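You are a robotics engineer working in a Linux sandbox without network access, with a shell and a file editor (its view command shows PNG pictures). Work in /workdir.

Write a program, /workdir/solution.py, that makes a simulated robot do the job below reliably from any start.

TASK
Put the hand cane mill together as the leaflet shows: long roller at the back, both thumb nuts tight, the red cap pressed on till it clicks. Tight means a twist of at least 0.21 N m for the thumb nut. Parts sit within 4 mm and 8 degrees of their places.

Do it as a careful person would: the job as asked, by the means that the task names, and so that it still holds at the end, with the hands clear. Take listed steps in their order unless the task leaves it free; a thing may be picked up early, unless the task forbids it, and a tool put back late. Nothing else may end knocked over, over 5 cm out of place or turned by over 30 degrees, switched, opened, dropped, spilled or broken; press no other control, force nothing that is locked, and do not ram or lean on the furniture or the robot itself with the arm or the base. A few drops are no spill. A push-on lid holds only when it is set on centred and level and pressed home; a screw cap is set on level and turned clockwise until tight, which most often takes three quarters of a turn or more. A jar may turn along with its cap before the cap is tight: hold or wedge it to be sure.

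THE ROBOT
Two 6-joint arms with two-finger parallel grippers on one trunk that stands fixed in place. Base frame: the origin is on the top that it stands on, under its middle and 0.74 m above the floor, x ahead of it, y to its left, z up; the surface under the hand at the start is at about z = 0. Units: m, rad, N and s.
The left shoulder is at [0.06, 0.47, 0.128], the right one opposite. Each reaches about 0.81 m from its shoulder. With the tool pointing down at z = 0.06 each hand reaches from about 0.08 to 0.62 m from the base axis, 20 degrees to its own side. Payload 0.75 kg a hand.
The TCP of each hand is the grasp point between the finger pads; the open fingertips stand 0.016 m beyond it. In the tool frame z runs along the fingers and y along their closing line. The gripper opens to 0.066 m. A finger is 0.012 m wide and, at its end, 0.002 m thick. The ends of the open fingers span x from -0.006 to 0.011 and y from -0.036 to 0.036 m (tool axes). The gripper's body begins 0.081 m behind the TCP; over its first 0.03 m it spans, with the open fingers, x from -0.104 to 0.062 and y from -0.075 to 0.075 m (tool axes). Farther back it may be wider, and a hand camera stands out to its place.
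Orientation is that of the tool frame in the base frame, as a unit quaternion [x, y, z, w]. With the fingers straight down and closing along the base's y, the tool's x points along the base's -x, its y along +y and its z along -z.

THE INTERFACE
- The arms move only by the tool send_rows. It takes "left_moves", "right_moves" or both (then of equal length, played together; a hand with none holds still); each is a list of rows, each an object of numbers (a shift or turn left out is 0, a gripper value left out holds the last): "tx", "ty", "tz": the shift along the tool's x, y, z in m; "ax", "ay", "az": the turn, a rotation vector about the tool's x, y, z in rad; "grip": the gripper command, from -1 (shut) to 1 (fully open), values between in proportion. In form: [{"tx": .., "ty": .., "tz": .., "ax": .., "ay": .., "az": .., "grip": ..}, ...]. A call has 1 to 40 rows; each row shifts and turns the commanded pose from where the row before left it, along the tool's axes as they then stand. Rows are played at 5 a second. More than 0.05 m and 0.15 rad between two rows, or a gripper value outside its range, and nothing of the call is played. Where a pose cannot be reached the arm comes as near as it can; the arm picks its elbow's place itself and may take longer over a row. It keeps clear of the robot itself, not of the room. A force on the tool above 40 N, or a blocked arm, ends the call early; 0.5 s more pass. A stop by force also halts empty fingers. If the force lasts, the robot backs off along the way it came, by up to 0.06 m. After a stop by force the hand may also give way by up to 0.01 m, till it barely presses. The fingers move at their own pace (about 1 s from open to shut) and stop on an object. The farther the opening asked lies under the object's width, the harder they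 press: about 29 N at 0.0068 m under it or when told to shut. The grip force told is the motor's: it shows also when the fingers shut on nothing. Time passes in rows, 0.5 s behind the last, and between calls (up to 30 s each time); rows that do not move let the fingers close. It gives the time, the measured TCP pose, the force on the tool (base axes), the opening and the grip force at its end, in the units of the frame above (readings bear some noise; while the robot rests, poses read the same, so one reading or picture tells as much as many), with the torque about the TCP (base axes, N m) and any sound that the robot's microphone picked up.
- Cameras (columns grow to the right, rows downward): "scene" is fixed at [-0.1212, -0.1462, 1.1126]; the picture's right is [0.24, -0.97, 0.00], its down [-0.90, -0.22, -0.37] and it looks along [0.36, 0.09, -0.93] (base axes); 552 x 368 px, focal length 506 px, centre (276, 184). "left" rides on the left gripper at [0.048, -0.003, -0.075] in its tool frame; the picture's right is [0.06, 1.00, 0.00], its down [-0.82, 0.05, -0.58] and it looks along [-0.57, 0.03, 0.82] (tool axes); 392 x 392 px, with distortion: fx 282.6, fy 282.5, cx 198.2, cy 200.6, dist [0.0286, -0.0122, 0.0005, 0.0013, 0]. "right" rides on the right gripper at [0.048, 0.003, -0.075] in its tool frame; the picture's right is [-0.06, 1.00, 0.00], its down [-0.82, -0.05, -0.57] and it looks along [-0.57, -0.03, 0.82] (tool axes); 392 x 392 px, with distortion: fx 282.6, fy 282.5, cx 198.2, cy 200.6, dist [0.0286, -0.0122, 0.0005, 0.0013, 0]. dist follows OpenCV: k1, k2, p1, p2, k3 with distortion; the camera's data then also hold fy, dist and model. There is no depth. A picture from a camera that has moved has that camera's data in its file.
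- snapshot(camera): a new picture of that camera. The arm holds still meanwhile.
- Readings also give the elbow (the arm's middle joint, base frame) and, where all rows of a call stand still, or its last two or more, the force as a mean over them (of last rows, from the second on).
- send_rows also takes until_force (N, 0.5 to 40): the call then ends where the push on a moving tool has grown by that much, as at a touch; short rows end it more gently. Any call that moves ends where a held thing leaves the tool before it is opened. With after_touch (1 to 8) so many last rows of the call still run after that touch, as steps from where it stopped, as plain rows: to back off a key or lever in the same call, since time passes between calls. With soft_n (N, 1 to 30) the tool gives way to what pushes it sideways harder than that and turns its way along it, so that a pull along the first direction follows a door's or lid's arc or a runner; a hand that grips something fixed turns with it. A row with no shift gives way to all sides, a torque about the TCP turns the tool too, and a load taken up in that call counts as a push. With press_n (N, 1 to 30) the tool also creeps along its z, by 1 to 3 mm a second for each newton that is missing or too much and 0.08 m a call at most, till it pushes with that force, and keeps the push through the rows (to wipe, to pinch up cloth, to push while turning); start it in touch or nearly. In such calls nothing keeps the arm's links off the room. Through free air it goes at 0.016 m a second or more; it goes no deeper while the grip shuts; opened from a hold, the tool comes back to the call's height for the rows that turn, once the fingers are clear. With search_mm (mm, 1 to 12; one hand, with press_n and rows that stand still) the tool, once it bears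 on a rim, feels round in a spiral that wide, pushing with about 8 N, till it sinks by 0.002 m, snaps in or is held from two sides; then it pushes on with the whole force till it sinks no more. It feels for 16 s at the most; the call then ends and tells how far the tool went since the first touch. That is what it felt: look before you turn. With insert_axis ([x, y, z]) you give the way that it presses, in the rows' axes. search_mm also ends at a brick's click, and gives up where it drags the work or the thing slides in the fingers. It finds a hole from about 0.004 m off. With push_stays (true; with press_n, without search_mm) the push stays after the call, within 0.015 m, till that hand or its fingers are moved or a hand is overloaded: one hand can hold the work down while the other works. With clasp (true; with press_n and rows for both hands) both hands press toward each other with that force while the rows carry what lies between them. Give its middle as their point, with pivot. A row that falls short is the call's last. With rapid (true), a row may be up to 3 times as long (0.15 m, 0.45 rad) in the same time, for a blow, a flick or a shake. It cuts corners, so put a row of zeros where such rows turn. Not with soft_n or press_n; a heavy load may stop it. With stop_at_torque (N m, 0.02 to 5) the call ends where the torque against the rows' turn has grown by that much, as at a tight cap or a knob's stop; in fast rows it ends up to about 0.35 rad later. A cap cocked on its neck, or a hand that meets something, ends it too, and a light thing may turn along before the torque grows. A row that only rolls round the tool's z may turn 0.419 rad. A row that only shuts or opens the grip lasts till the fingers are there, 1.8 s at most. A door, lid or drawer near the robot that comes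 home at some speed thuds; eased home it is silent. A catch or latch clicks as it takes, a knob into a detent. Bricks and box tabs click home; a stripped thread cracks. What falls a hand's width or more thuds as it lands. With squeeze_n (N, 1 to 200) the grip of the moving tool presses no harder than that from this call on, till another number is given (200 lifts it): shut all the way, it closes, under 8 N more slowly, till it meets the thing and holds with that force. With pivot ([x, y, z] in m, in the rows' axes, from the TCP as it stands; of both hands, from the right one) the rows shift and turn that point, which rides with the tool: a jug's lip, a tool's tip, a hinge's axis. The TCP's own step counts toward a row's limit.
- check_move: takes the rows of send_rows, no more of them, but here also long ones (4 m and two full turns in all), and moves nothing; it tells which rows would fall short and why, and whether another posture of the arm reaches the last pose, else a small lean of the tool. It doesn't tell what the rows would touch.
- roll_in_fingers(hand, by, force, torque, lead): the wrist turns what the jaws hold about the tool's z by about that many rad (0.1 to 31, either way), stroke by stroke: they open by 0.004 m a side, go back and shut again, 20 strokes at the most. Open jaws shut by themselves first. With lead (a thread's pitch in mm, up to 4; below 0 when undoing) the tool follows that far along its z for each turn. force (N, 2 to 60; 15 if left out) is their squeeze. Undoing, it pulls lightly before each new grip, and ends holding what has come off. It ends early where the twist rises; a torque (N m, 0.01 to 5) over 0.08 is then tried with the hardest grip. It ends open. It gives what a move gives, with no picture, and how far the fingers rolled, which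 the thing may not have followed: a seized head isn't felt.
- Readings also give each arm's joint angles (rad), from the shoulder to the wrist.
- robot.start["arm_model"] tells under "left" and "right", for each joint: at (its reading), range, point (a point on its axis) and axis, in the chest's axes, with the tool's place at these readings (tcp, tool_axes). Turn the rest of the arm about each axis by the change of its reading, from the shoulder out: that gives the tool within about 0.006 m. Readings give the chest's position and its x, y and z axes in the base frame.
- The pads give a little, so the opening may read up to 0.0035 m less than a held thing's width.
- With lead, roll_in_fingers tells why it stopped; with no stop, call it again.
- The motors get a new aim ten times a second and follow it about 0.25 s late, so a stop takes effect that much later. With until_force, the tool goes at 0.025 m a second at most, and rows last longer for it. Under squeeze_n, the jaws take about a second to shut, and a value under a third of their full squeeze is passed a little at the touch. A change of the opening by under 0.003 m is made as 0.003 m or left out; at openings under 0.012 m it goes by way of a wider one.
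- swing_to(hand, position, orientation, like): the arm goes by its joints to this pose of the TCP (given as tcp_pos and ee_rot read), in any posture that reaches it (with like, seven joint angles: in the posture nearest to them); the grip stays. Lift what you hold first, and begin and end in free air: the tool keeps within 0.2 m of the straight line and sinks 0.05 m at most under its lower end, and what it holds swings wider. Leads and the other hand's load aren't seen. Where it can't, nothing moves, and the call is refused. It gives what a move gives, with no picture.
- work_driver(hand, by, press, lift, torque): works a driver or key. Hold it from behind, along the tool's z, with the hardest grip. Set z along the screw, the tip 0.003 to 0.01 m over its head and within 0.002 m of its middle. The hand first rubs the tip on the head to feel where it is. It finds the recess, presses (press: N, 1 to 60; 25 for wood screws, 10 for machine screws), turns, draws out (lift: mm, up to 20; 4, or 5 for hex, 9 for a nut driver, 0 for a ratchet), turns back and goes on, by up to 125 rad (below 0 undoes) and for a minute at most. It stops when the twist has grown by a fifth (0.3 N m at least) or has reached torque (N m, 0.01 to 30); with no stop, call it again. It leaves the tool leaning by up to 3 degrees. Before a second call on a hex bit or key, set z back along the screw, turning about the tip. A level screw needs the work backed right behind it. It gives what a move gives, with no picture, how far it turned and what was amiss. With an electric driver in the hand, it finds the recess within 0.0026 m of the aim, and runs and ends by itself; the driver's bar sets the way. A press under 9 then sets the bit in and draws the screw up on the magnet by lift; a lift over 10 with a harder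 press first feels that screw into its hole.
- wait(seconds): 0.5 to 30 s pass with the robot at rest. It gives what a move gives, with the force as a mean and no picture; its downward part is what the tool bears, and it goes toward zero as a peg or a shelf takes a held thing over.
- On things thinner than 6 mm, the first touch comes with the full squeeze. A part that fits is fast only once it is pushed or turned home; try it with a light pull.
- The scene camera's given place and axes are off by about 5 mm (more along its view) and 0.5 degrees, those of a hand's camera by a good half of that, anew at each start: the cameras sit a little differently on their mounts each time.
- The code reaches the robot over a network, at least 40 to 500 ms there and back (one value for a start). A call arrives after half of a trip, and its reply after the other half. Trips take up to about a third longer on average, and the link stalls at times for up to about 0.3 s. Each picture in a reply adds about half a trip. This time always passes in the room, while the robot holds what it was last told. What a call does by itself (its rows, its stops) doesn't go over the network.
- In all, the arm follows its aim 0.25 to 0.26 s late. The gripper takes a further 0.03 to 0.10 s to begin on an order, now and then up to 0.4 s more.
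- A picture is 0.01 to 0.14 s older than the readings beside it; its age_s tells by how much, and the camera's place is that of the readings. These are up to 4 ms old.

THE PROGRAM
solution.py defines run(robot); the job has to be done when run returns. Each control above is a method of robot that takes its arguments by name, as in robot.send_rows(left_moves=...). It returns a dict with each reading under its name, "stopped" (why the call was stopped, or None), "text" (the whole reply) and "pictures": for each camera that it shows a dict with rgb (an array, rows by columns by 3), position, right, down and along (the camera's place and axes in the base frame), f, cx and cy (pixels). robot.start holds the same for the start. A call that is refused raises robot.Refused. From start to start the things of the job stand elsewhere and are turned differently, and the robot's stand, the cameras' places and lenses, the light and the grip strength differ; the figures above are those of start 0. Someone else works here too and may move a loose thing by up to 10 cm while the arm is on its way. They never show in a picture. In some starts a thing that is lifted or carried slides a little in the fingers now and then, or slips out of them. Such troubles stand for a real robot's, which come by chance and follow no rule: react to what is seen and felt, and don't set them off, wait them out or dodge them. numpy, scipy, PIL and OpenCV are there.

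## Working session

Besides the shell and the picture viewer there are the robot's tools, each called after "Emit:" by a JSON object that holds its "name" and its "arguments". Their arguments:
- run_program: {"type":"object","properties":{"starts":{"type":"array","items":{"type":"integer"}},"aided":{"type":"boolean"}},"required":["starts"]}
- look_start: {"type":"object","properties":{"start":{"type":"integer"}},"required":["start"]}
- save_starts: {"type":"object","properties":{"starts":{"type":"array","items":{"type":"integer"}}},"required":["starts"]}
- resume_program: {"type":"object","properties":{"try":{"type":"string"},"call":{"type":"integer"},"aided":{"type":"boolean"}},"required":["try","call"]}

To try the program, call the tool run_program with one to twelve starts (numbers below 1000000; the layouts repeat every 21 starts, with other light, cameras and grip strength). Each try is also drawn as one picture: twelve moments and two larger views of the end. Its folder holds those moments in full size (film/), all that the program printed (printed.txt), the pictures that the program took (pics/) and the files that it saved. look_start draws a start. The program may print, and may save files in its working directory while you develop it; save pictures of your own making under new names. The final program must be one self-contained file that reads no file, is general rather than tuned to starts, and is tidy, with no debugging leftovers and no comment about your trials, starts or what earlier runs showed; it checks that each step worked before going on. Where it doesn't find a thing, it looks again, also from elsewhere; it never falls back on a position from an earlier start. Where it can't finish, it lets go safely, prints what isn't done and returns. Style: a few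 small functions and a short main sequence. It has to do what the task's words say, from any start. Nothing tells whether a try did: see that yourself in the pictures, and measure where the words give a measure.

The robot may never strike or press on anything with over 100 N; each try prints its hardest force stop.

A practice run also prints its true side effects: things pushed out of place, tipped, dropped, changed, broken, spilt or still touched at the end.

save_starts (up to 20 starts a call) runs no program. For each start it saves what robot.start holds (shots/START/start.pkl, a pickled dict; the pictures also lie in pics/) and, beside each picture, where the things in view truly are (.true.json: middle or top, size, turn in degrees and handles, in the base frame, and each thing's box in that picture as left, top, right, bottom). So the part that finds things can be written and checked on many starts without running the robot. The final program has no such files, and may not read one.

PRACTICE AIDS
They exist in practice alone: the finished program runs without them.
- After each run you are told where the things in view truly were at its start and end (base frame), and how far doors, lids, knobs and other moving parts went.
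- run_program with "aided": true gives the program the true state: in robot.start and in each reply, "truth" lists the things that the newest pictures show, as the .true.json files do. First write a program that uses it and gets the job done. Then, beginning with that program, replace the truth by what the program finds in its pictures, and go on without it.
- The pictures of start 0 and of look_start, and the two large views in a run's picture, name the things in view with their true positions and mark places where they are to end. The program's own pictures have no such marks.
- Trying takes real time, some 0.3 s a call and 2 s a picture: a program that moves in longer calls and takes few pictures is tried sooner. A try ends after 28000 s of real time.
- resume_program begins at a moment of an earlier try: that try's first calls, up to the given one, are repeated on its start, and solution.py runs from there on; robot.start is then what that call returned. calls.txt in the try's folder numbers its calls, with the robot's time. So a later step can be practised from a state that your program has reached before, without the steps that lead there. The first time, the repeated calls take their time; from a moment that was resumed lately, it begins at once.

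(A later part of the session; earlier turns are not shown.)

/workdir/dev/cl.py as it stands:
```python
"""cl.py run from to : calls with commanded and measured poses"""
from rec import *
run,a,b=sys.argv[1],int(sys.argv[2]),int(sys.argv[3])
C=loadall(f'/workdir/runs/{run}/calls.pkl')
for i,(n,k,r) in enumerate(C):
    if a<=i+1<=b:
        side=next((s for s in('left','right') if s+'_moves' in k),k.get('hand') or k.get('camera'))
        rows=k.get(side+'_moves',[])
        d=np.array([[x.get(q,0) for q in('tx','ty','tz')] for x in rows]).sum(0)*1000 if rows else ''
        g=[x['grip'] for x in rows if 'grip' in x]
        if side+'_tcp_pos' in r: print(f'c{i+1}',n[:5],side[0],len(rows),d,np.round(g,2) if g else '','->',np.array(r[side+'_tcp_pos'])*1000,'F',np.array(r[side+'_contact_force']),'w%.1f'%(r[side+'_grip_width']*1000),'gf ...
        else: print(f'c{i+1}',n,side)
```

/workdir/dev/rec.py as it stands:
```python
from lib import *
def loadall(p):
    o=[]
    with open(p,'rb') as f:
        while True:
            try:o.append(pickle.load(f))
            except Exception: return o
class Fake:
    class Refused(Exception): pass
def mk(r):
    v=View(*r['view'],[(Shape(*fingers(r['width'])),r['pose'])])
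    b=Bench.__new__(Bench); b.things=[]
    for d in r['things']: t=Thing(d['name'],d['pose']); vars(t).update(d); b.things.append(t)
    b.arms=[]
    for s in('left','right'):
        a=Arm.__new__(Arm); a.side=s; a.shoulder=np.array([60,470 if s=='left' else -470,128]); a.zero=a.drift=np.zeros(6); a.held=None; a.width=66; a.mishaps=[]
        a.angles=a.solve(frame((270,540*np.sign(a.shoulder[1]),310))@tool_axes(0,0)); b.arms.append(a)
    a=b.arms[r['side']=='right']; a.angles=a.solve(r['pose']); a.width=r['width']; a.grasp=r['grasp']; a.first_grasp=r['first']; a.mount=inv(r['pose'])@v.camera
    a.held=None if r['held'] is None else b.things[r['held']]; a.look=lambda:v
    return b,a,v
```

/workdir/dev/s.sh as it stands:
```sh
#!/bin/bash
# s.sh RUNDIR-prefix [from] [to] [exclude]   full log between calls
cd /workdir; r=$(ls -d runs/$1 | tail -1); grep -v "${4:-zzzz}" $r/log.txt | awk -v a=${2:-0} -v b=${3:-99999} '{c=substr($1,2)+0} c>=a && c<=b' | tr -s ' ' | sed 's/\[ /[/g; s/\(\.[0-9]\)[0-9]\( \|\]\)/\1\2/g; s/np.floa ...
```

Emit:
{"name": "run_program", "arguments": {"starts": [51,52,53,54,55,56,57,58,59,60,61,62], "aided": false}}

```text
start 51: the program ran to its end; ended at 2199 s after 1127 calls; force stops 0; side effects: none; picture: runs/042_start51/film.png
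truly, at the start (base frame, m): mill foot middle [0.229, -0.057, 0.061], turned -66.0 degrees; bush middle [0.387, -0.189, 0.011], turned 153.0 degrees; long roller middle [0.4, 0.18, 0.077], turned -90.0 degrees; drive gear middle [0.317, -0.416, 0.012], turned -60.0 degrees; bush middle [0.152, 0.332, 0.011], turned 46.0 degrees; short roller middle [0.4, 0.26, 0.059], turned -90.0 degrees; gear middle [0.299, -0.287, 0.008], turned 133.0 degrees; bush middle [0.491, 0.139, 0.011], turned -158.0 degrees; short roller middle [0.418, 0.014, 0.052], turned 42.0 degrees; gear middle [0.172, -0.564, 0.008], turned 4.0 degrees; spacer middle [0.364, 0.384, 0.034], turned -89.0 degrees; spacer middle [0.32, 0.358, 0.034], turned 132.0 degrees; strainer cup middle [0.523, 0.33, 0.015], turned -87.0 degrees; bearing plate middle [0.442, -0.446, 0.018], turned -96.0 degrees; crank middle [0.284, -0.617, 0.032], turned 125.0 degrees; thumb nut middle [0.053, -0.196, 0.008], turned -119.0 degrees
truly, at the end (base frame, m): mill foot middle [0.229, -0.057, 0.061], turned -66.0 degrees; long roller middle [0.257, -0.044, 0.091], turned -156.0 degrees; drive gear middle [0.257, -0.045, 0.122], turned -65.0 degrees; short roller middle [0.22, -0.018, 0.073], turned -171.0 degrees; gear middle [0.252, -0.09, 0.117], turned 158.0 degrees; short roller middle [0.252, -0.09, 0.073], turned 69.0 degrees; gear middle [0.22, -0.017, 0.117], turned -171.0 degrees; strainer cup middle [0.206, -0.068, 0.031], turned 168.0 degrees; bearing plate middle [0.247, -0.049, 0.103], turned -66.0 degrees; crank middle [0.291, -0.029, 0.164], turned 25.0 degrees; thumb nut middle [0.288, -0.145, 0.115], turned -158.0 degrees; thumb nut middle [0.204, 0.047, 0.115], turned 150.0 degrees; crank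 cap middle [0.257, -0.044, 0.159], turned 65.0 degrees; plate rest middle [0.442, -0.446, 0.007], turned -96.0 degrees
Trouble with the cup: the cup is not where it should be.
The mill is put together.

start 52: the program ran to its end; ended at 2424 s after 1130 calls; force stops 0; side effects: none; picture: runs/042_start52/film.png
truly, at the start (base frame, m): mill foot middle [0.209, 0.06, 0.061], turned -87.0 degrees; bush middle [0.334, 0.152, 0.011], turned -72.0 degrees; long roller middle [0.51, 0.429, 0.022], turned -110.0 degrees; drive gear middle [0.115, -0.242, 0.012], turned -118.0 degrees; bush middle [0.415, 0.089, 0.011], turned 112.0 degrees; short roller middle [0.617, 0.448, 0.022], turned -93.0 degrees; gear middle [0.384, 0.013, 0.008], turned -66.0 degrees; bush middle [0.289, 0.275, 0.011], turned -82.0 degrees; short roller middle [0.42, 0.247, 0.052], turned -13.0 degrees; gear middle [0.379, -0.383, 0.008], turned -30.0 degrees; spacer middle [0.275, 0.443, 0.034], turned 9.0 degrees; spacer middle [0.182, 0.29, 0.034], turned 165.0 degrees; strainer cup middle [0.053, 0.29, 0.015], turned 94.0 degrees; bearing plate middle [0.403, -0.204, 0.018], turned -89.0 degrees; crank middle [0.205, -0.367, 0.032], turned 145.0 degrees; thumb nut middle [0.254, -0.153, 0.008], turned -51.0 degrees
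truly, at the end (base frame, m): mill foot middle [0.209, 0.06, 0.061], turned -87.0 degrees; drive gear middle [0.239, 0.061, 0.122], turned -87.0 degrees; short roller middle [0.213, 0.099, 0.073], turned -161.0 degrees; gear middle [0.214, 0.098, 0.117], turned -71.0 degrees; short roller middle [0.219, 0.021, 0.073], turned -72.0 degrees; gear middle [0.219, 0.021, 0.117], turned 19.0 degrees; strainer cup middle [0.185, 0.058, 0.031], turned 155.0 degrees; bearing plate middle [0.228, 0.061, 0.103], turned -87.0 degrees; crank middle [0.277, 0.062, 0.163], turned 3.0 degrees; thumb nut middle [0.234, -0.044, 0.115], turned -73.0 degrees; thumb nut middle [0.222, 0.166, 0.115], turned -163.0 degrees; crank cap middle [0.239, 0.06, 0.16], turned 41.0 degrees; roller block middle [0.392, 0.399, 0.013], turned -88.0 degrees
Trouble with the bush: the left arm stopped short.
Trouble with the long roller: the left arm stopped short.
Trouble with the nut: the right arm stopped short.
The mill is put together.

start 53: the program ran to its end; ended at 1991 s after 1008 calls; force stops 0; side effects: none; picture: runs/042_start53/film.png
truly, at the start (base frame, m): mill foot middle [0.257, -0.112, 0.061], turned -90.0 degrees; bush middle [0.327, 0.064, 0.011], turned -121.0 degrees; long roller middle [0.282, 0.239, 0.07], turned -41.0 degrees; drive gear middle [0.42, -0.093, 0.012], turned -175.0 degrees; bush middle [0.099, 0.346, 0.011], turned 98.0 degrees; short roller middle [0.349, 0.356, 0.052], turned -45.0 degrees; bush middle [0.327, 0.17, 0.011], turned 107.0 degrees; short roller middle [0.47, 0.176, 0.052], turned 65.0 degrees; gear middle [0.348, -0.311, 0.008], turned 61.0 degrees; spacer middle [0.089, 0.058, 0.034], turned 142.0 degrees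; spacer middle [0.16, 0.029, 0.034], turned -90.0 degrees; strainer cup middle [0.124, 0.166, 0.015], turned 69.0 degrees; bearing plate middle [0.338, -0.499, 0.018], turned -98.0 degrees; crank middle [0.232, -0.599, 0.032], turned 60.0 degrees; thumb nut middle [0.154, -0.2, 0.008], turned 91.0 degrees; thumb nut middle [0.186, -0.366, 0.008], turned -85.0 degrees
truly, at the end (base frame, m): mill foot middle [0.257, -0.112, 0.061], turned -90.0 degrees; drive gear middle [0.288, -0.112, 0.122], turned 180.0 degrees; short roller middle [0.265, -0.073, 0.073], turned -75.0 degrees; gear middle [0.265, -0.073, 0.117], turned -165.0 degrees; short roller middle [0.265, -0.153, 0.073], turned 105.0 degrees; gear middle [0.265, -0.152, 0.117], turned 105.0 degrees; strainer cup middle [0.233, -0.113, 0.031], turned 116.0 degrees; bearing plate middle [0.276, -0.113, 0.103], turned -90.0 degrees; crank middle [0.325, -0.112, 0.164], turned 0.0 degrees; thumb nut middle [0.276, -0.007, 0.115], turned 69.0 degrees; thumb nut middle [0.276, -0.217, 0.115], turned -90.0 degrees; crank cap middle [0.288, -0.112, 0.159], turned 135.0 degrees; plate rest middle [0.338, -0.499, 0.007], turned -98.0 degrees
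The mill is put together.

start 54: the program ran to its end; ended at 1924 s after 1056 calls; force stops 0; side effects: none; picture: runs/042_start54/film.png
truly, at the start (base frame, m): mill foot middle [0.208, 0.029, 0.061], turned -86.0 degrees; bush middle [0.341, 0.159, 0.011], turned -161.0 degrees; long roller middle [0.532, 0.371, 0.07], turned 20.0 degrees; drive gear middle [0.303, -0.182, 0.012], turned 52.0 degrees; bush middle [0.215, 0.281, 0.011], turned -150.0 degrees; short roller middle [0.411, 0.504, 0.052], turned 128.0 degrees; gear middle [0.457, -0.054, 0.008], turned -122.0 degrees; bush middle [0.491, 0.437, 0.011], turned 105.0 degrees; short roller middle [0.404, 0.238, 0.059], turned -87.0 degrees; gear middle [0.142, -0.327, 0.008], turned -58.0 degrees; spacer middle [0.456, 0.043, 0.034], turned -179.0 degrees; spacer middle [0.349, -0.046, 0.034], turned 53.0 degrees; strainer cup middle [0.109, 0.262, 0.015], turned -22.0 degrees; bearing plate middle [0.405, -0.26, 0.018], turned -79.0 degrees; crank middle [0.218, -0.408, 0.032], turned 81.0 degrees; thumb nut middle [0.226, -0.165, 0.008], turned 51.0 degrees
truly, at the end (base frame, m): mill foot middle [0.208, 0.029, 0.061], turned -86.0 degrees; drive gear middle [0.24, 0.032, 0.122], turned 95.0 degrees; short roller middle [0.214, 0.07, 0.073], turned 19.0 degrees; gear middle [0.214, 0.07, 0.117], turned -71.0 degrees; short roller middle [0.22, -0.01, 0.073], turned -160.0 degrees; gear middle [0.22, -0.009, 0.117], turned -70.0 degrees; strainer cup middle [0.184, 0.027, 0.031], turned 23.0 degrees; bearing plate middle [0.228, 0.031, 0.103], turned -86.0 degrees; crank middle [0.277, 0.035, 0.164], turned 5.0 degrees; thumb nut middle [0.219, 0.135, 0.115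], turned -4.0 degrees; thumb nut middle [0.235, -0.075, 0.115], turned 154.0 degrees; crank cap middle [0.24, 0.032, 0.159], turned -54.0 degrees; roller block middle [0.399, 0.318, 0.013], turned -87.0 degrees; plate rest middle [0.405, -0.26, 0.007], turned -79.0 degrees
Trouble with the nut: the nut is not where it should be.
The mill is put together.

start 55: the program ran to its end; ended at 2235 s after 1106 calls; force stops 0; side effects: none; picture: runs/042_start55/film.png
truly, at the start (base frame, m): mill foot middle [0.134, -0.182, 0.061], turned 9.0 degrees; bush middle [0.129, -0.014, 0.011], turned 124.0 degrees; long roller middle [0.522, 0.12, 0.022], turned 92.0 degrees; drive gear middle [0.34, -0.227, 0.012], turned 87.0 degrees; bush middle [0.2, 0.149, 0.011], turned 19.0 degrees; short roller middle [0.469, 0.311, 0.022], turned 177.0 degrees; gear middle [0.248, -0.364, 0.008], turned 100.0 degrees; bush middle [0.25, 0.236, 0.011], turned 120.0 degrees; short roller middle [0.273, 0.085, 0.052], turned -50.0 degrees; gear middle [0.216, -0.587, 0.008], turned 35.0 degrees; spacer middle [0.184, -0.001, 0.034], turned -38.0 degrees; spacer middle [0.117, 0.189, 0.034], turned -78.0 degrees; strainer cup middle [0.083, 0.141, 0.015], turned -12.0 degrees; bearing plate middle [0.373, -0.444, 0.018], turned -105.0 degrees; crank middle [0.183, -0.387, 0.032], turned -90.0 degrees; thumb nut middle [0.11, -0.342, 0.008], turned -102.0 degrees
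truly, at the end (base frame, m): mill foot middle [0.134, -0.182, 0.061], turned 9.0 degrees; long roller middle [0.129, -0.151, 0.091], turned -82.0 degrees; drive gear middle [0.129, -0.151, 0.122], turned -171.0 degrees; short roller middle [0.173, -0.169, 0.073], turned 173.0 degrees; gear middle [0.173, -0.168, 0.117], turned 84.0 degrees; short roller middle [0.094, -0.18, 0.073], turned -6.0 degrees; gear middle [0.093, -0.18, 0.117], turned 84.0 degrees; spacer middle [0.027, -0.179, 0.064], turned -21.0 degrees; spacer middle [0.235, -0.146, 0.064], turned -78.0 degrees; bearing plate middle [0.131, -0.163, 0.103], turned 9.0 degrees; crank middle [0.124, -0.114, 0.164], turned 98.0 degrees; thumb nut middle [0.235, -0.146, 0.115], turned -126.0 degrees; thumb nut middle [0.027, -0.18, 0.115], turned 52.0 degrees; crank cap middle [0.129, -0.151, 0.159], turned -112.0 degrees; plate rest middle [0.373, -0.444, 0.007], turned -105.0 degrees
Trouble with the cup: the cup is not where it should be.
Trouble with the long roller: the left arm stopped short.
The mill is put together.

start 56: the program ran to its end; ended at 1891 s after 974 calls; force stops 0; side effects: none; picture: runs/042_start56/film.png
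truly, at the start (base frame, m): mill foot middle [0.246, -0.123, 0.061], turned 90.0 degrees; bush middle [0.389, -0.073, 0.011], turned -75.0 degrees; long roller middle [0.502, 0.165, 0.07], turned 150.0 degrees; drive gear middle [0.286, -0.315, 0.012], turned -90.0 degrees; bush middle [0.507, 0.245, 0.011], turned 71.0 degrees; short roller middle [0.326, 0.297, 0.052], turned -170.0 degrees; gear middle [0.438, -0.183, 0.008], turned -66.0 degrees; bush middle [0.214, 0.069, 0.011], turned -115.0 degrees; short roller middle [0.458, -0.058, 0.052], turned -79.0 degrees; gear middle [0.17, -0.608, 0.008], turned 131.0 degrees; spacer middle [0.397, 0.0, 0.034], turned -136.0 degrees; spacer middle [0.099, 0.014, 0.034], turned -4.0 degrees; strainer cup middle [0.217, 0.326, 0.015], turned -56.0 degrees; bearing plate middle [0.436, -0.448, 0.018], turned -95.0 degrees; crank middle [0.284, -0.479, 0.032], turned -14.0 degrees; thumb nut middle [0.114, -0.233, 0.008], turned 147.0 degrees
truly, at the end (base frame, m): mill foot middle [0.246, -0.123, 0.061], turned 90.0 degrees; long roller middle [0.217, -0.123, 0.091], turned 91.0 degrees; drive gear middle [0.216, -0.123, 0.122], turned -89.0 degrees; gear middle [0.238, -0.083, 0.117], turned -16.0 degrees; gear middle [0.24, -0.162, 0.117], turned -74.0 degrees; bearing plate middle [0.227, -0.123, 0.103], turned 91.0 degrees; crank middle [0.179, -0.123, 0.164], turned -179.0 degrees; thumb nut middle [0.226, -0.018, 0.115], turned 169.0 degrees; thumb nut middle [0.228, -0.228, 0.115], turned 155.0 degrees; crank cap middle [0.217, -0.123, 0.159], turned -120.0 degrees; plate rest middle [0.436, -0.448, 0.007], turned -95.0 degrees
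The mill is put together.

start 57: the program ran to its end; ended at 1750 s after 955 calls; force stops 0; side effects: none; picture: runs/042_start57/film.png
truly, at the start (base frame, m): mill foot middle [0.234, 0.077, 0.061], turned -105.0 degrees; bush middle [0.176, 0.269, 0.011], turned 60.0 degrees; long roller middle [0.501, 0.346, 0.07], turned -22.0 degrees; drive gear middle [0.101, -0.27, 0.012], turned 90.0 degrees; bush middle [0.421, 0.002, 0.011], turned 151.0 degrees; short roller middle [0.343, 0.505, 0.052], turned -121.0 degrees; gear middle [0.228, -0.355, 0.008], turned 98.0 degrees; bush middle [0.446, 0.062, 0.011], turned 76.0 degrees; short roller middle [0.382, 0.226, 0.059], turned -94.0 degrees; spacer middle [0.441, 0.158, 0.034], turned -140.0 degrees; spacer middle [0.322, 0.419, 0.034], turned 82.0 degrees; strainer cup middle [0.041, 0.264, 0.015], turned 94.0 degrees; bearing plate middle [0.418, -0.298, 0.018], turned -77.0 degrees; crank middle [0.225, -0.238, 0.032], turned 162.0 degrees; thumb nut middle [0.235, -0.133, 0.008], turned -90.0 degrees; thumb nut middle [0.321, -0.168, 0.008], turned -140.0 degrees
truly, at the end (base frame, m): mill foot middle [0.234, 0.077, 0.061], turned -105.0 degrees; drive gear middle [0.264, 0.069, 0.122], turned 76.0 degrees; short roller middle [0.252, 0.113, 0.073], turned -150.0 degrees; gear middle [0.232, 0.037, 0.117], turned 120.0 degrees; short roller middle [0.232, 0.037, 0.073], turned -150.0 degrees; gear middle [0.252, 0.113, 0.117], turned 30.0 degrees; strainer cup middle [0.211, 0.083, 0.031], turned 138.0 degrees; bearing plate middle [0.253, 0.072, 0.103], turned -105.0 degrees; crank middle [0.3, 0.06, 0.164], turned -14.0 degrees; thumb nut middle [0.225,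 -0.029, 0.115], turned -87.0 degrees; thumb nut middle [0.28, 0.174, 0.115], turned 60.0 degrees; crank cap middle [0.264, 0.069, 0.159], turned -156.0 degrees; roller block middle [0.387, 0.306, 0.013], turned -94.0 degrees; plate rest middle [0.418, -0.298, 0.007], turned -77.0 degrees
The mill is put together.

start 58: the program ran to its end; ended at 2978 s after 1512 calls; force stops 0; side effects: none; picture: runs/042_start58/film.png
truly, at the start (base frame, m): mill foot middle [0.168, -0.124, 0.061], turned -89.0 degrees; bush middle [0.102, 0.234, 0.011], turned -84.0 degrees; long roller middle [0.503, 0.219, 0.07], turned 16.0 degrees; drive gear middle [0.328, -0.124, 0.012], turned -7.0 degrees; bush middle [0.113, 0.061, 0.011], turned -35.0 degrees; short roller middle [0.476, 0.33, 0.052], turned -110.0 degrees; gear middle [0.411, -0.112, 0.008], turned -173.0 degrees; bush middle [0.179, 0.107, 0.011], turned 137.0 degrees; short roller middle [0.507, 0.152, 0.052], turned 86.0 degrees; gear middle [0.293, -0.595, 0.008], turned 138.0 degrees; spacer middle [0.437, 0.025, 0.034], turned -81.0 degrees; spacer middle [0.307, 0.003, 0.034], turned -67.0 degrees; strainer cup middle [0.296, 0.347, 0.015], turned -155.0 degrees; bearing plate middle [0.403, -0.461, 0.018], turned -90.0 degrees; crank middle [0.016, -0.292, 0.032], turned 1.0 degrees; thumb nut middle [0.386, -0.238, 0.008], turned -70.0 degrees
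truly, at the end (base frame, m): mill foot middle [0.168, -0.124, 0.061], turned -89.0 degrees; drive gear middle [0.198, -0.123, 0.122], turned -1.0 degrees; short roller middle [0.176, -0.083, 0.073], turned -165.0 degrees; gear middle [0.175, -0.083, 0.117], turned -164.0 degrees; short roller middle [0.176, -0.163, 0.073], turned 76.0 degrees; gear middle [0.176, -0.163, 0.117], turned -104.0 degrees; strainer cup middle [0.144, -0.123, 0.031], turned 135.0 degrees; bearing plate middle [0.186, -0.123, 0.103], turned -90.0 degrees; crank middle [0.236, -0.122, 0.163], turned 0.0 degrees; thumb nut middle [0.186, -0.019, 0.115], turned -37.0 degrees; thumb nut middle [0.188, -0.229, 0.115], turned -132.0 degrees; crank cap middle [0.243, 0.433, 0.009], turned -66.0 degrees; plate rest middle [0.403, -0.461, 0.007], turned -90.0 degrees
Trouble with the cup: the cup has shifted too far in the fingers.
Trouble with the bush: the bush has shifted too far in the fingers.
Trouble with the bush: the bush has shifted too far in the fingers.
Trouble with the short roller: the short roller has shifted too far in the fingers.
Trouble with the gear: the right arm stopped short.
Trouble with the gear: the right arm stopped short.
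Trouble with the cap: the left arm stopped short.
Trouble with the cap: the left arm stopped short.
Trouble with the cap: the left arm stopped short.
Trouble with the cap: the left arm stopped short.
Trouble with the cap: the left arm stopped short.
Trouble with the cap: the left arm stopped short.
Trouble with the cap: the left arm stopped short.
Trouble with the cap: the left arm stopped short.
Stopped: the cap is not in its place. Not done: cap.

start 59: the program ran to its end; ended at 2316 s after 1120 calls; force stops 0; side effects: none; picture: runs/042_start59/film.png
truly, at the start (base frame, m): mill foot middle [0.381, 0.024, 0.061], turned 78.0 degrees; bush middle [0.078, 0.178, 0.011], turned -82.0 degrees; long roller middle [0.481, 0.417, 0.07], turned -10.0 degrees; drive gear middle [0.11, -0.213, 0.012], turned -41.0 degrees; bush middle [0.239, -0.003, 0.011], turned -14.0 degrees; short roller middle [0.29, 0.426, 0.052], turned 9.0 degrees; gear middle [0.24, -0.244, 0.008], turned -135.0 degrees; bush middle [0.471, 0.242, 0.011], turned -68.0 degrees; short roller middle [0.517, 0.331, 0.052], turned 44.0 degrees; gear middle [0.182, -0.342, 0.008], turned -132.0 degrees; spacer middle [0.169, 0.118, 0.034], turned -14.0 degrees; spacer middle [0.238, 0.535, 0.034], turned -52.0 degrees; strainer cup middle [0.193, 0.183, 0.015], turned 177.0 degrees; bearing plate middle [0.438, -0.304, 0.018], turned -84.0 degrees; crank middle [0.242, -0.48, 0.032], turned -118.0 degrees; thumb nut middle [0.241, -0.126, 0.008], turned 159.0 degrees
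truly, at the end (base frame, m): mill foot middle [0.381, 0.024, 0.061], turned 78.0 degrees; long roller middle [0.352, 0.031, 0.091], turned -13.0 degrees; drive gear middle [0.352, 0.031, 0.122], turned -102.0 degrees; short roller middle [0.383, 0.065, 0.073], turned -57.0 degrees; gear middle [0.366, -0.012, 0.117], turned -57.0 degrees; short roller middle [0.366, -0.012, 0.073], turned -57.0 degrees; gear middle [0.383, 0.066, 0.117], turned 120.0 degrees; strainer cup middle [0.406, 0.018, 0.031], turned -152.0 degrees; bearing plate middle [0.363, 0.029, 0.103], turned 78.0 degrees; crank middle [0.315, 0.04, 0.164], turned 167.0 degrees; thumb nut middle [0.34, -0.074, 0.115], turned 151.0 degrees; thumb nut middle [0.384, 0.131, 0.115], turned 104.0 degrees; crank cap middle [0.352, 0.031, 0.159], turned 144.0 degrees; roller block middle [0.4, 0.33, 0.013], turned -90.0 degrees; plate rest middle [0.438, -0.304, 0.007], turned -84.0 degrees
Trouble with the cap: the cap is not where it should be.
The mill is put together.

start 60: the program ran to its end; ended at 2220 s after 1015 calls; force stops 0; side effects: none; picture: runs/042_start60/film.png
truly, at the start (base frame, m): mill foot middle [0.22, 0.06, 0.061], turned 126.0 degrees; bush middle [0.301, -0.129, 0.011], turned -90.0 degrees; long roller middle [0.4, 0.28, 0.077], turned -90.0 degrees; drive gear middle [0.412, -0.149, 0.012], turned -6.0 degrees; bush middle [0.472, 0.451, 0.011], turned 105.0 degrees; short roller middle [0.29, 0.29, 0.052], turned 29.0 degrees; gear middle [0.111, -0.294, 0.008], turned -6.0 degrees; bush middle [0.554, 0.342, 0.011], turned 5.0 degrees; short roller middle [0.524, 0.277, 0.052], turned 156.0 degrees; gear middle [0.192, -0.445, 0.008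], turned -102.0 degrees; spacer middle [0.415, -0.002, 0.034], turned -5.0 degrees; spacer middle [0.411, 0.113, 0.034], turned 127.0 degrees; strainer cup middle [0.069, 0.253, 0.015], turned -141.0 degrees; bearing plate middle [0.415, -0.322, 0.018], turned -94.0 degrees; crank middle [0.269, -0.373, 0.032], turned 12.0 degrees; thumb nut middle [0.32, -0.272, 0.008], turned 136.0 degrees
truly, at the end (base frame, m): mill foot middle [0.22, 0.06, 0.061], turned 126.0 degrees; long roller middle [0.196, 0.043, 0.091], turned -144.0 degrees; drive gear middle [0.196, 0.043, 0.122], turned 35.0 degrees; short roller middle [0.238, 0.023, 0.073], turned 21.0 degrees; gear middle [0.238, 0.023, 0.117], turned -70.0 degrees; short roller middle [0.191, 0.089, 0.073], turned -160.0 degrees; gear middle [0.192, 0.089, 0.117], turned -160.0 degrees; spacer middle [0.266, -0.036, 0.064], turned 10.0 degrees; spacer middle [0.144, 0.135, 0.064], turned 98.0 degrees; strainer cup middle [0.241, 0.074, 0.031], turned -155.0 degrees; bearing plate middle [0.205, 0.049, 0.103], turned 125.0 degrees; crank middle [0.166, 0.022, 0.164], turned -144.0 degrees; thumb nut middle [0.144, 0.135, 0.115], turned 69.0 degrees; thumb nut middle [0.266, -0.036, 0.115], turned 112.0 degrees; crank cap middle [0.196, 0.043, 0.159], turned -19.0 degrees; plate rest middle [0.415, -0.321, 0.007], turned -94.0 degrees
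Trouble with the nut: the nut is not where it should be.
The mill is put together.

start 61: the program ran to its end; ended at 2145 s after 1052 calls; force stops 0; side effects: none; picture: runs/042_start61/film.png
truly, at the start (base frame, m): mill foot middle [0.234, 0.118, 0.061], turned 99.0 degrees; bush middle [0.405, -0.038, 0.011], turned -113.0 degrees; long roller middle [0.547, 0.264, 0.07], turned -42.0 degrees; drive gear middle [0.311, -0.448, 0.012], turned 99.0 degrees; bush middle [0.239, 0.489, 0.011], turned 107.0 degrees; short roller middle [0.272, 0.325, 0.022], turned 88.0 degrees; gear middle [0.229, -0.099, 0.008], turned -136.0 degrees; bush middle [0.396, 0.114, 0.011], turned 148.0 degrees; short roller middle [0.459, 0.195, 0.052], turned 51.0 degrees; gear middle [0.498, -0.315, 0.008], turned 153.0 degrees; spacer middle [0.486, 0.361, 0.034], turned 172.0 degrees; spacer middle [0.45, 0.426, 0.034], turned -17.0 degrees; strainer cup middle [0.105, 0.177, 0.015], turned 141.0 degrees; bearing plate middle [0.39, -0.236, 0.018], turned -76.0 degrees; crank middle [0.187, -0.291, 0.032], turned -87.0 degrees; thumb nut middle [0.217, -0.174, 0.008], turned -128.0 degrees
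truly, at the end (base frame, m): mill foot middle [0.234, 0.118, 0.061], turned 99.0 degrees; long roller middle [0.204, 0.114, 0.091], turned -81.0 degrees; drive gear middle [0.204, 0.114, 0.122], turned -172.0 degrees; short roller middle [0.22, 0.156, 0.073], turned 24.0 degrees; gear middle [0.221, 0.156, 0.117], turned -157.0 degrees; gear middle [0.232, 0.079, 0.117], turned -155.0 degrees; strainer cup middle [0.26, 0.121, 0.031], turned -71.0 degrees; bearing plate middle [0.215, 0.116, 0.103], turned 99.0 degrees; crank middle [0.167, 0.108, 0.164], turned -171.0 degrees; thumb nut middle [0.231, 0.012, 0.115], turned 85.0 degrees; thumb nut middle [0.199, 0.219, 0.115], turned 84.0 degrees; crank cap middle [0.204, 0.114, 0.159], turned -24.0 degrees; roller block middle [0.4, 0.28, 0.013], turned -90.0 degrees; plate rest middle [0.39, -0.236, 0.007], turned -76.0 degrees
Trouble with the bush: the bush is not where it should be.
The mill is put together.

start 62: the program ran to its end; ended at 2620 s after 1229 calls; force stops 0; side effects: none; picture: runs/042_start62/film.png
truly, at the start (base frame, m): mill foot middle [0.191, -0.131, 0.061], turned 83.0 degrees; bush middle [0.423, -0.167, 0.011], turned -5.0 degrees; long roller middle [0.318, 0.116, 0.07], turned -48.0 degrees; drive gear middle [0.351, -0.113, 0.012], turned -165.0 degrees; bush middle [0.22, 0.059, 0.011], turned -5.0 degrees; short roller middle [0.517, 0.237, 0.052], turned -80.0 degrees; gear middle [0.487, -0.375, 0.008], turned 132.0 degrees; bush middle [0.089, 0.054, 0.011], turned -101.0 degrees; short roller middle [0.346, -0.006, 0.052], turned -86.0 degrees; gear middle [0.251, -0.476, 0.008], turned -28.0 degrees; spacer middle [0.341, -0.206,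 0.034], turned -84.0 degrees; spacer middle [0.41, -0.036, 0.034], turned -34.0 degrees; strainer cup middle [0.076, 0.111, 0.015], turned -19.0 degrees; bearing plate middle [0.361, -0.359, 0.018], turned -95.0 degrees; crank middle [0.125, -0.638, 0.032], turned 49.0 degrees; thumb nut middle [0.23, -0.35, 0.008], turned -101.0 degrees
truly, at the end (base frame, m): mill foot middle [0.191, -0.131, 0.061], turned 83.0 degrees; long roller middle [0.161, -0.128, 0.091], turned -96.0 degrees; drive gear middle [0.161, -0.127, 0.122], turned -96.0 degrees; gear middle [0.18, -0.169, 0.117], turned -112.0 degrees; short roller middle [0.179, -0.17, 0.073], turned -112.0 degrees; gear middle [0.188, -0.091, 0.117], turned 8.0 degrees; strainer cup middle [0.216, -0.133, 0.031], turned -107.0 degrees; bearing plate middle [0.172, -0.129, 0.103], turned 84.0 degrees; crank middle [0.124, -0.123, 0.164], turned 173.0 degrees; thumb nut middle [0.184, -0.024, 0.115], turned -67.0 degrees; thumb nut middle [0.16, -0.233, 0.115], turned 152.0 degrees; crank cap middle [0.161, -0.128, 0.159], turned 86.0 degrees; plate rest middle [0.361, -0.359, 0.007], turned -95.0 degrees
Trouble with the long roller: the fingers hold the roller by its corners.
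Trouble with the gear: the gear is not where it should be.
Trouble with the gear: no way to take the gear to its place.
The mill is put together.
```

```bash
cd /workdir; for r in runs/042_*; do echo "== $r"; grep -h "ROBOT\|TROUBLE\|FAR" $r/log.txt | grep -v "torque grew\|heard: snap\|heard: click" | tr -s ' ' | cut -c1-260; done
```

```text
== runs/042_start51
c106 #1 TROUBLE the cup is not where it should be
c306 #67 FAR False [-0.64 -1.71 7.46]
c309 #69 FAR True [0.42 3.48 8.64]
c324 #73 FAR False [-0.99 -1.17 -8.53]
== runs/042_start52
c220 #40 ROBOT send_rows stopped in row 6 (left hand): the held thing left the tool; the commanded pose is now the measured one
c221 #40 TROUBLE the left arm stopped short
c434 #92 ROBOT send_rows stopped in row 32 (left hand): the held thing left the tool; the commanded pose is now the measured one
c435 #92 TROUBLE the left arm stopped short
c474 #100 FAR True [-4.11 1.67 -5.7 ]
c799 #164 ROBOT send_rows heard: thud / stopped in row 28 (right hand): the held thing left the tool; the commanded pose is now the measured one
c800 #164 TROUBLE the right arm stopped short
== runs/042_start53
c360 #80 FAR True [-3.52 1.7 -9.63]
c390 #88 FAR False [-0.27 -1.43 8.68]
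c409 #95 FAR True [-3.45 0.23 -6.45]
c411 #97 FAR True [-2.87 -0.26 -7.82]
c455 #103 FAR False [-0.97 0.18 8.83]
c558 #129 FAR True [ 4.48 -1.43 -5.87]
c973 #221 FAR True [ 0.1 3.49 20.75]
== runs/042_start54
c356 #83 FAR True [-3.38 -0.2 -6.74]
c602 #132 TROUBLE the nut is not where it should be
== runs/042_start55
c151 #1 TROUBLE the cup is not where it should be
c295 #45 FAR True [-5.78 1.83 -6.78]
c391 #70 FAR True [-2.94 0.78 -6.8 ]
c420 #78 FAR False [-0.47 -1.09 7.97]
c434 #83 ROBOT send_rows stopped in row 24 (left hand): the held thing left the tool; the commanded pose is now the measured one
c435 #83 TROUBLE the left arm stopped short
c471 #90 FAR False [4.01 0.59 6.63]
c473 #90 FAR False [-3.98 -3.38 -6.63]
c476 #91 FAR True [ 1.54 0.43 -8.98]
== runs/042_start56
c177 #24 FAR True [ 1.64 -1.15 -15.19]
c281 #55 FAR False [-0.73 -0.73 -7.49]
c343 #71 FAR True [ 2.74 0.08 -15.16]
c346 #73 FAR True [ -0.45 0.78 -11.5 ]
c349 #75 FAR True [-0.6 0.8 -7.07]
c398 #84 FAR False [-0.49 1.6 -8.67]
c401 #85 FAR True [-1.42 -0.54 -9.01]
c442 #93 FAR False [ 0.67 -0.93 8.2 ]
== runs/042_start57
c343 #73 FAR True [1.61 4.56 6.98]
== runs/042_start58
c136 #12 TROUBLE the cup has shifted too far in the fingers
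c164 #17 FAR True [-2.56 -0.43 -6.77]
c301 #61 TROUBLE the bush has shifted too far in the fingers
c360 #74 TROUBLE the bush has shifted too far in the fingers
c421 #89 FAR True [-6.02 -3.83 0.46]
c437 #94 FAR True [-3.29 -1.55 -5.98]
c492 #107 FAR False [-0.35 2.32 -7.84]
c495 #108 FAR True [-1.26 0.79 -8.92]
c545 #116 TROUBLE the short roller has shifted too far in the fingers
c563 #118 FAR False [ 0.43 -1.66 8.04]
c568 #119 FAR True [-3.23 1.6 9.16]
c630 #135 FAR False [-1.8 0.63 -8.28]
c633 #136 FAR True [ 0.95 0.72 -8.7 ]
c661 #144 FAR False [-0.47 0.46 7.47]
c1066 #225 ROBOT send_rows stopped in row 11 (right hand): the held thing left the tool; the commanded pose is now the measured one
c1067 #225 TROUBLE the right arm stopped short
c1139 #246 ROBOT send_rows stopped in row 5 (right hand): the held thing left the tool; the commanded pose is now the measured one
c1140 #246 TROUBLE the right arm stopped short
c1278 #287 ROBOT send_rows left hand out of reach, approached as far as the arm can: row 12 (row 12: joint 5 at its end (1 is at the shoulder); short by 0.006 m and 0.0 rad)
c1279 #287 TROUBLE the left arm stopped short
c1281 #287 ROBOT send_rows left hand out of reach, approached as far as the arm can: row 1 (row 1: joint 5 at its end (1 is at the shoulder); short by 0.004 m and 0.0 rad)
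c1282 #287 TROUBLE the left arm stopped short
c1284 #287 ROBOT send_rows left hand out of reach, approached as far as the arm can: row 1 (row 1: joint 5 at its end (1 is at the shoulder); short by 0.006 m and 0.0 rad)
c1285 #287 TROUBLE the left arm stopped short
c1287 #287 ROBOT send_rows left hand out of reach, approached as far as the arm can: row 1 (row 1: joint 5 at its end (1 is at the shoulder); short by 0.006 m and 0.0 rad)
c1288 #287 TROUBLE the left arm stopped short
c1290 #287 ROBOT send_rows left hand out of reach, approached as far as the arm can: row 1 (row 1: joint 5 at its end (1 is at the shoulder); short by 0.005 m and 0.0 rad)
c1291 #287 TROUBLE the left arm stopped short
c1293 #287 ROBOT send_rows left hand out of reach, approached as far as the arm can: row 1 (row 1: joint 5 at its end (1 is at the shoulder); short by 0.004 m and 0.0 rad)
c1294 #287 TROUBLE the left arm stopped short
c1296 #287 ROBOT send_rows left hand out of reach, approached as far as the arm can: row 2 (row 2: joint 5 at its end (1 is at the shoulder); short by 0.005 m and 0.0 rad)
c1297 #287 TROUBLE the left arm stopped short
c1299 #287 ROBOT send_rows left hand out of reach, approached as far as the arm can: row 1 (row 1: joint 5 at its end (1 is at the shoulder); short by 0.005 m and 0.0 rad)
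c1300 #287 TROUBLE the left arm stopped short
c1301 #287 ROBOT send_rows left hand out of reach, approached as far as the arm can: row 1 (row 1: joint 5 at its end (1 is at the shoulder); short by 0.005 m and 0.0 rad)
c1510 #287 FAR False [-4.44 1.21 -6.09]
c1511 #287 FAR True [-5.78 9.7 -5.45]
== runs/042_start59
c341 #73 FAR False [ 1.11 -1.07 8.23]
c399 #85 FAR False [0.13 1.31 8.55]
c529 #115 FAR True [ 0.19 -1.08 -7.21]
c1053 #211 TROUBLE the cap is not where it should be
== runs/042_start60
c254 #52 FAR False [-1.08 0.97 -7.3 ]
c574 #128 TROUBLE the nut is not where it should be
c880 #185 FAR True [ 7.5 -2.28 2.34]
c896 #190 FAR True [-6.63 -1.53 3.42]
c934 #202 FAR True [-6.41 -3.34 0.03]
== runs/042_start61
c144 #14 TROUBLE the bush is not where it should be
c401 #85 FAR False [-1.52 0.36 -7.01]
c714 #148 FAR True [ 2.29 -1.29 -7.87]
c848 #168 FAR False [-0.36 0.61 7.24]
== runs/042_start62
c60 #0 ROBOT send_rows right hand out of reach, approached as far as the arm can: row 20 (row 20: the arm would meet the robot's body; short by 0.01 m and 0.035 rad)
c317 #67 FAR False [-0.96 0.08 -8.3 ]
c320 #68 FAR True [-2.42 0.59 -8.42]
c374 #81 TROUBLE the fingers hold the roller by its corners
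c410 #88 FAR True [ -5.86 0.17 -15.25]
c413 #90 FAR True [ 1.79 1.96 -7.42]
c900 #192 TROUBLE the gear is not where it should be
c1066 #220 TROUBLE no way to take the gear to its place
```

```bash
cd /workdir; W=170 dev/s.sh 042_start58 1255 1305; cd dev; python3 cl.py 042_start58 1268 1304 | cut -c1-200
```

```text
c1255 #279 at [0.1 0.1 5.1] F [0. 0.4 1.7] strain 2.6 2.3 
c1256 #279 at [0.2 0.1 3.9] F [0. -0.1 1.2] strain 2.1 2.3 
c1257 #279 at [0.1 0.3 2.7] F [1. -0.3 1.2] strain 2.0 2.2 
c1258 #279 at [0.2 0.2 1.5] F [-0.4 -0.4 1.3] strain 2.0 2.1 
c1259 #279 at [-0.0 -0.2 0.4] F [0.7 0.6 1. ] strain 1.7 2.1 
c1260 #279 at [-0.1 0.1 0.3] F [0.2 -0.3 6.6] strain 8.3 3.1 
c1261 #279 at [-0.1 0.5 0.4] F [-0.8 -0.8 7.8] strain 10.7 4.3 
c1262 #280 MILL 0.6 678 [0.2 -0.3 0.2 -0.0 -0.0 0.0]
c1262 #280 LOAD crank 0.6 [0.1 0.0 -0.2 0.0 0.5 0.2] 26.6
c1262 #281 SEEN [-0.2 -0.0 0.4 0.4 0.0 -0.2]
c1262 #281 PECK crank [0. 0.] IN [-0.0 0.2 0.4] 
c1265 #282 MILL 0.5 697 [0.1 0.1 0.0 0.1 -0.1 -0.1]
c1265 #283 RESULT crank 0.6 [0.3 0.4 0.8 -1.7 0.2 -0.2] None
c1265 #283 ===== cap t2650 cpu189
c1265 #283 PLAN cap left 16.1 lean 36 [294.5 407.8 8.5 ]
c1269 #283 SIGHT cap 1.0 63 [0.7 0.3 0.7]
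c1272 #284 SIGHT cap 0.9 80 [0.4 0.3 0.1]
c1274 #285 SIGHT cap 0.8 95 [0.1 0.1 0.0]
c1274 #286 miss [-0.3 0.0 -0.1 0.0 -0.0 -0.2]
c1277 #286 LOAD cap 0.9 [-0.2 0.0 0.5 0.0 0.8 0.0] 21.1
c1278 #287 ROBOT send_rows left hand out of reach, approached as far as the arm can: row 12 (row 12: joint 5 at its end (1 is at the shoulder); short by 0.006 m and 0.0 r
c1279 #287 TROUBLE the left arm stopped short
c1281 #287 ROBOT send_rows left hand out of reach, approached as far as the arm can: row 1 (row 1: joint 5 at its end (1 is at the shoulder); short by 0.004 m and 0.0 rad
c1282 #287 TROUBLE the left arm stopped short
c1284 #287 ROBOT send_rows left hand out of reach, approached as far as the arm can: row 1 (row 1: joint 5 at its end (1 is at the shoulder); short by 0.006 m and 0.0 rad
c1285 #287 TROUBLE the left arm stopped short
c1287 #287 ROBOT send_rows left hand out of reach, approached as far as the arm can: row 1 (row 1: joint 5 at its end (1 is at the shoulder); short by 0.006 m and 0.0 rad
c1288 #287 TROUBLE the left arm stopped short
c1290 #287 ROBOT send_rows left hand out of reach, approached as far as the arm can: row 1 (row 1: joint 5 at its end (1 is at the shoulder); short by 0.005 m and 0.0 rad
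c1291 #287 TROUBLE the left arm stopped short
c1293 #287 ROBOT send_rows left hand out of reach, approached as far as the arm can: row 1 (row 1: joint 5 at its end (1 is at the shoulder); short by 0.004 m and 0.0 rad
c1294 #287 TROUBLE the left arm stopped short
c1296 #287 ROBOT send_rows left hand out of reach, approached as far as the arm can: row 2 (row 2: joint 5 at its end (1 is at the shoulder); short by 0.005 m and 0.0 rad
c1297 #287 TROUBLE the left arm stopped short
c1299 #287 ROBOT send_rows left hand out of reach, approached as far as the arm can: row 1 (row 1: joint 5 at its end (1 is at the shoulder); short by 0.005 m and 0.0 rad
c1300 #287 TROUBLE the left arm stopped short
c1301 #287 ROBOT send_rows left hand out of reach, approached as far as the arm can: row 1 (row 1: joint 5 at its end (1 is at the shoulder); short by 0.005 m and 0.0 rad
c1302 #287 at [0. 0. 230.6] F [1.4 0.6 1.1] strain -inf 0 
c1303 #287 at [0.7 -0.0 230.0] F [3.2 -0.8 1.3] strain 0.0 0 
c1304 #287 at [0.8 -0.0 229.4] F [3.2 -1.8 2.6] strain 1.8 0.5 
c1305 #287 at [1.3 0.0 228.6] F [3.2 -0.8 2.2] strain 1.7 0.8 
c1268 send_ l 19 [-137.   -154.51  199.63]  -> [298.6 413.7  74. ] F [1.5 0.3 2.3] w55.4 gf 0.0 [ 0.27  0.24  1.96 -0.05  1.63  0.  ]  t2662.1
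c1269 snapshot left
c1270 send_ l 1 [0 0 0] [0.09] -> [298.4 413.8  73.8] F [0.5 0.2 1.9] w35.5 gf 0.0 [ 0.27  0.24  1.96 -0.05  1.62  0.  ]  t2663.5
c1271 send_ l 8 [-19.68   0.22  23.16]  -> [299.8 413.6  43.1] F [ 0.7 -0.2  2.2] w35.5 gf 0.0 [ 0.28  0.31  1.98 -0.06  1.54 -0.  ]  t2665.8
c1272 snapshot left
c1273 send_ l 10 [-11.43   1.13  14.  ]  -> [299.5 414.8  26.2] F [-0.4 -0.4  1.1] w35.5 gf 0.0 [ 0.27  0.35  1.99 -0.06  1.5  -0.01]  t2668.8
c1274 snapshot left
c1275 send_ l 1 [0 0 0] [-1.] -> [299.2 415.   25.8] F [ 0.  -0.5  3.1] w21.1 gf 29.6 [ 0.27  0.36  1.99 -0.06  1.5  -0.01]  t2670.3
c1276 send_ l 11 [ 23.46   1.96 -36.86]  -> [299.4 416.3  62.3] F [ 0.1  0.2 -3.8] w21.1 gf 29.8 [ 0.27  0.27  1.97 -0.05  1.6  -0.02]  t2673.2
c1277 snapshot left
c1278 send_ l 40 [  92.38 -188.2  -169.42]  -> [258.  426.4 255.2] F [-0.1 -0.2 -2.8] w20.9 gf 30.0 [ 0.26 -0.09  1.75 -0.06  2.19 -0.02]  t2677.0
c1279 swing l 0   -> [257.9 426.4 255.5] F [-0.5  0.8  0.6] w20.9 gf 30.7 [ 0.26 -0.09  1.74 -0.06  2.19 -0.02]  t2677.9
c1280 send_ l 1 [0 0 0] [-1.] -> [258.  426.4 255.5] F [-0.9 -0.4  0.3] w20.9 gf 30.3 [ 0.26 -0.09  1.74 -0.06  2.19 -0.02]  t2678.8
c1281 send_ l 14 [ 25.61   0.95 -29.35]  -> [257.6 426.9 255.6] F [-0.3 -0.3 -1.3] w20.9 gf 29.7 [ 0.26 -0.09  1.74 -0.06  2.19 -0.02]  t2679.7
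c1282 swing l 0   -> [257.6 426.9 255.8] F [-0.1 -0.2  0.1] w20.9 gf 30.8 [ 0.26 -0.09  1.74 -0.06  2.19 -0.02]  t2680.7
c1283 send_ l 1 [0 0 0] [-1.] -> [257.6 426.9 255.8] F [0.5 1.5 0.6] w20.9 gf 29.9 [ 0.26 -0.09  1.74 -0.06  2.19 -0.02]  t2681.6
c1284 send_ l 14 [ 25.59   0.92 -29.22]  -> [257.6 427.  255.8] F [ 1.3 -0.2 -0.7] w20.9 gf 29.8 [ 0.26 -0.09  1.74 -0.06  2.19 -0.02]  t2682.4
c1285 swing l 0   -> [257.7 427.  255.8] F [ 1.4 -1.   1.3] w20.9 gf 30.2 [ 0.26 -0.09  1.74 -0.06  2.19 -0.02]  t2683.4
c1286 send_ l 1 [0 0 0] [-1.] -> [257.7 427.  255.7] F [ 1.2 -0.4  0.6] w20.9 gf 30.0 [ 0.26 -0.09  1.74 -0.06  2.19 -0.02]  t2684.3
c1287 send_ l 14 [ 25.28   0.94 -29.11]  -> [257.7 427.  255.8] F [ 1.1  0.4 -1.4] w20.9 gf 30.0 [ 0.26 -0.09  1.74 -0.06  2.19 -0.02]  t2685.2
c1288 swing l 0   -> [257.7 427.  255.9] F [ 0.4  1.1 -0.8] w20.9 gf 30.2 [ 0.26 -0.09  1.74 -0.06  2.19 -0.02]  t2686.1
c1289 send_ l 1 [0 0 0] [-1.] -> [257.7 427.  255.9] F [ 0.1 -0.7 -0.6] w20.9 gf 30.2 [ 0.26 -0.09  1.74 -0.06  2.19 -0.02]  t2687.0
c1290 send_ l 14 [ 25.48   0.94 -29.21]  -> [257.7 427.  256. ] F [ 0.  -0.3 -0.6] w20.9 gf 30.4 [ 0.26 -0.09  1.74 -0.06  2.19 -0.02]  t2687.9
c1291 swing l 0   -> [257.6 426.7 256. ] F [ 1.1 -0.9 -0.2] w20.9 gf 29.9 [ 0.26 -0.09  1.74 -0.06  2.19 -0.02]  t2688.8
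c1292 send_ l 1 [0 0 0] [-1.] -> [257.6 426.7 256. ] F [ 0.5 -0.4  0.6] w20.9 gf 29.9 [ 0.26 -0.09  1.74 -0.06  2.19 -0.02]  t2689.7
c1293 send_ l 14 [ 25.44   0.94 -29.12]  -> [257.5 426.7 256. ] F [ 1.8 -0.6 -0.5] w20.9 gf 30.3 [ 0.26 -0.09  1.74 -0.06  2.19 -0.02]  t2690.6
c1294 swing l 0   -> [257.6 426.7 255.9] F [ 2.2 -1.2  1. ] w20.9 gf 30.2 [ 0.26 -0.09  1.74 -0.06  2.19 -0.02]  t2691.5
c1295 send_ l 1 [0 0 0] [-1.] -> [257.6 426.7 255.9] F [ 3.4 -0.7  0.9] w20.9 gf 29.7 [ 0.26 -0.09  1.74 -0.06  2.19 -0.02]  t2692.4
c1296 send_ l 14 [ 25.2    0.97 -29.2 ]  -> [256.8 426.8 257.2] F [-0.1 -0.5 -1.1] w20.9 gf 29.5 [ 0.26 -0.1   1.74 -0.06  2.19 -0.02]  t2693.5
c1297 swing l 0   -> [256.8 426.7 257.4] F [ 0.6 -0.9  0.3] w20.9 gf 29.8 [ 0.26 -0.1   1.74 -0.06  2.19 -0.02]  t2694.4
c1298 send_ l 1 [0 0 0] [-1.] -> [256.7 426.7 257.4] F [ 1.3 -0.1  1.2] w20.9 gf 30.1 [ 0.26 -0.1   1.74 -0.06  2.19 -0.02]  t2695.3
c1299 send_ l 14 [ 25.41   0.93 -29.39]  -> [256.7 426.7 257.3] F [ 1.  -0.4 -1.9] w20.9 gf 29.8 [ 0.26 -0.1   1.74 -0.06  2.19 -0.02]  t2696.2
c1300 swing l 0   -> [256.7 426.7 257.4] F [1.7 0.4 0.1] w20.9 gf 30.2 [ 0.26 -0.1   1.74 -0.06  2.19 -0.02]  t2697.2
c1301 send_ l 14 [ 25.28   0.88 -29.36]  -> [256.7 426.7 257.4] F [ 1.5 -0.4 -1.5] w20.9 gf 29.4 [ 0.26 -0.1   1.74 -0.06  2.19 -0.02]  t2698.1
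c1302 swing l 0   -> [256.7 426.7 257.5] F [1.4 0.6 1.1] w20.9 gf 29.7 [ 0.26 -0.1   1.74 -0.06  2.19 -0.02]  t2698.9
c1303 send_ l 3 [-1.61 -0.01  0.85]  -> [257.3 426.7 256.9] F [ 3.2 -0.8  1.3] w20.9 gf 29.9 [ 0.26 -0.1   1.74 -0.06  2.19 -0.02]  t2700.2
c1304 send_ l 3 [-0.69 -0.03  0.85]  -> [257.4 426.8 256.3] F [ 3.2 -1.8  2.6] w20.9 gf 29.8 [ 0.26 -0.1   1.74 -0.06  2.18 -0.02]  t2701.5
```

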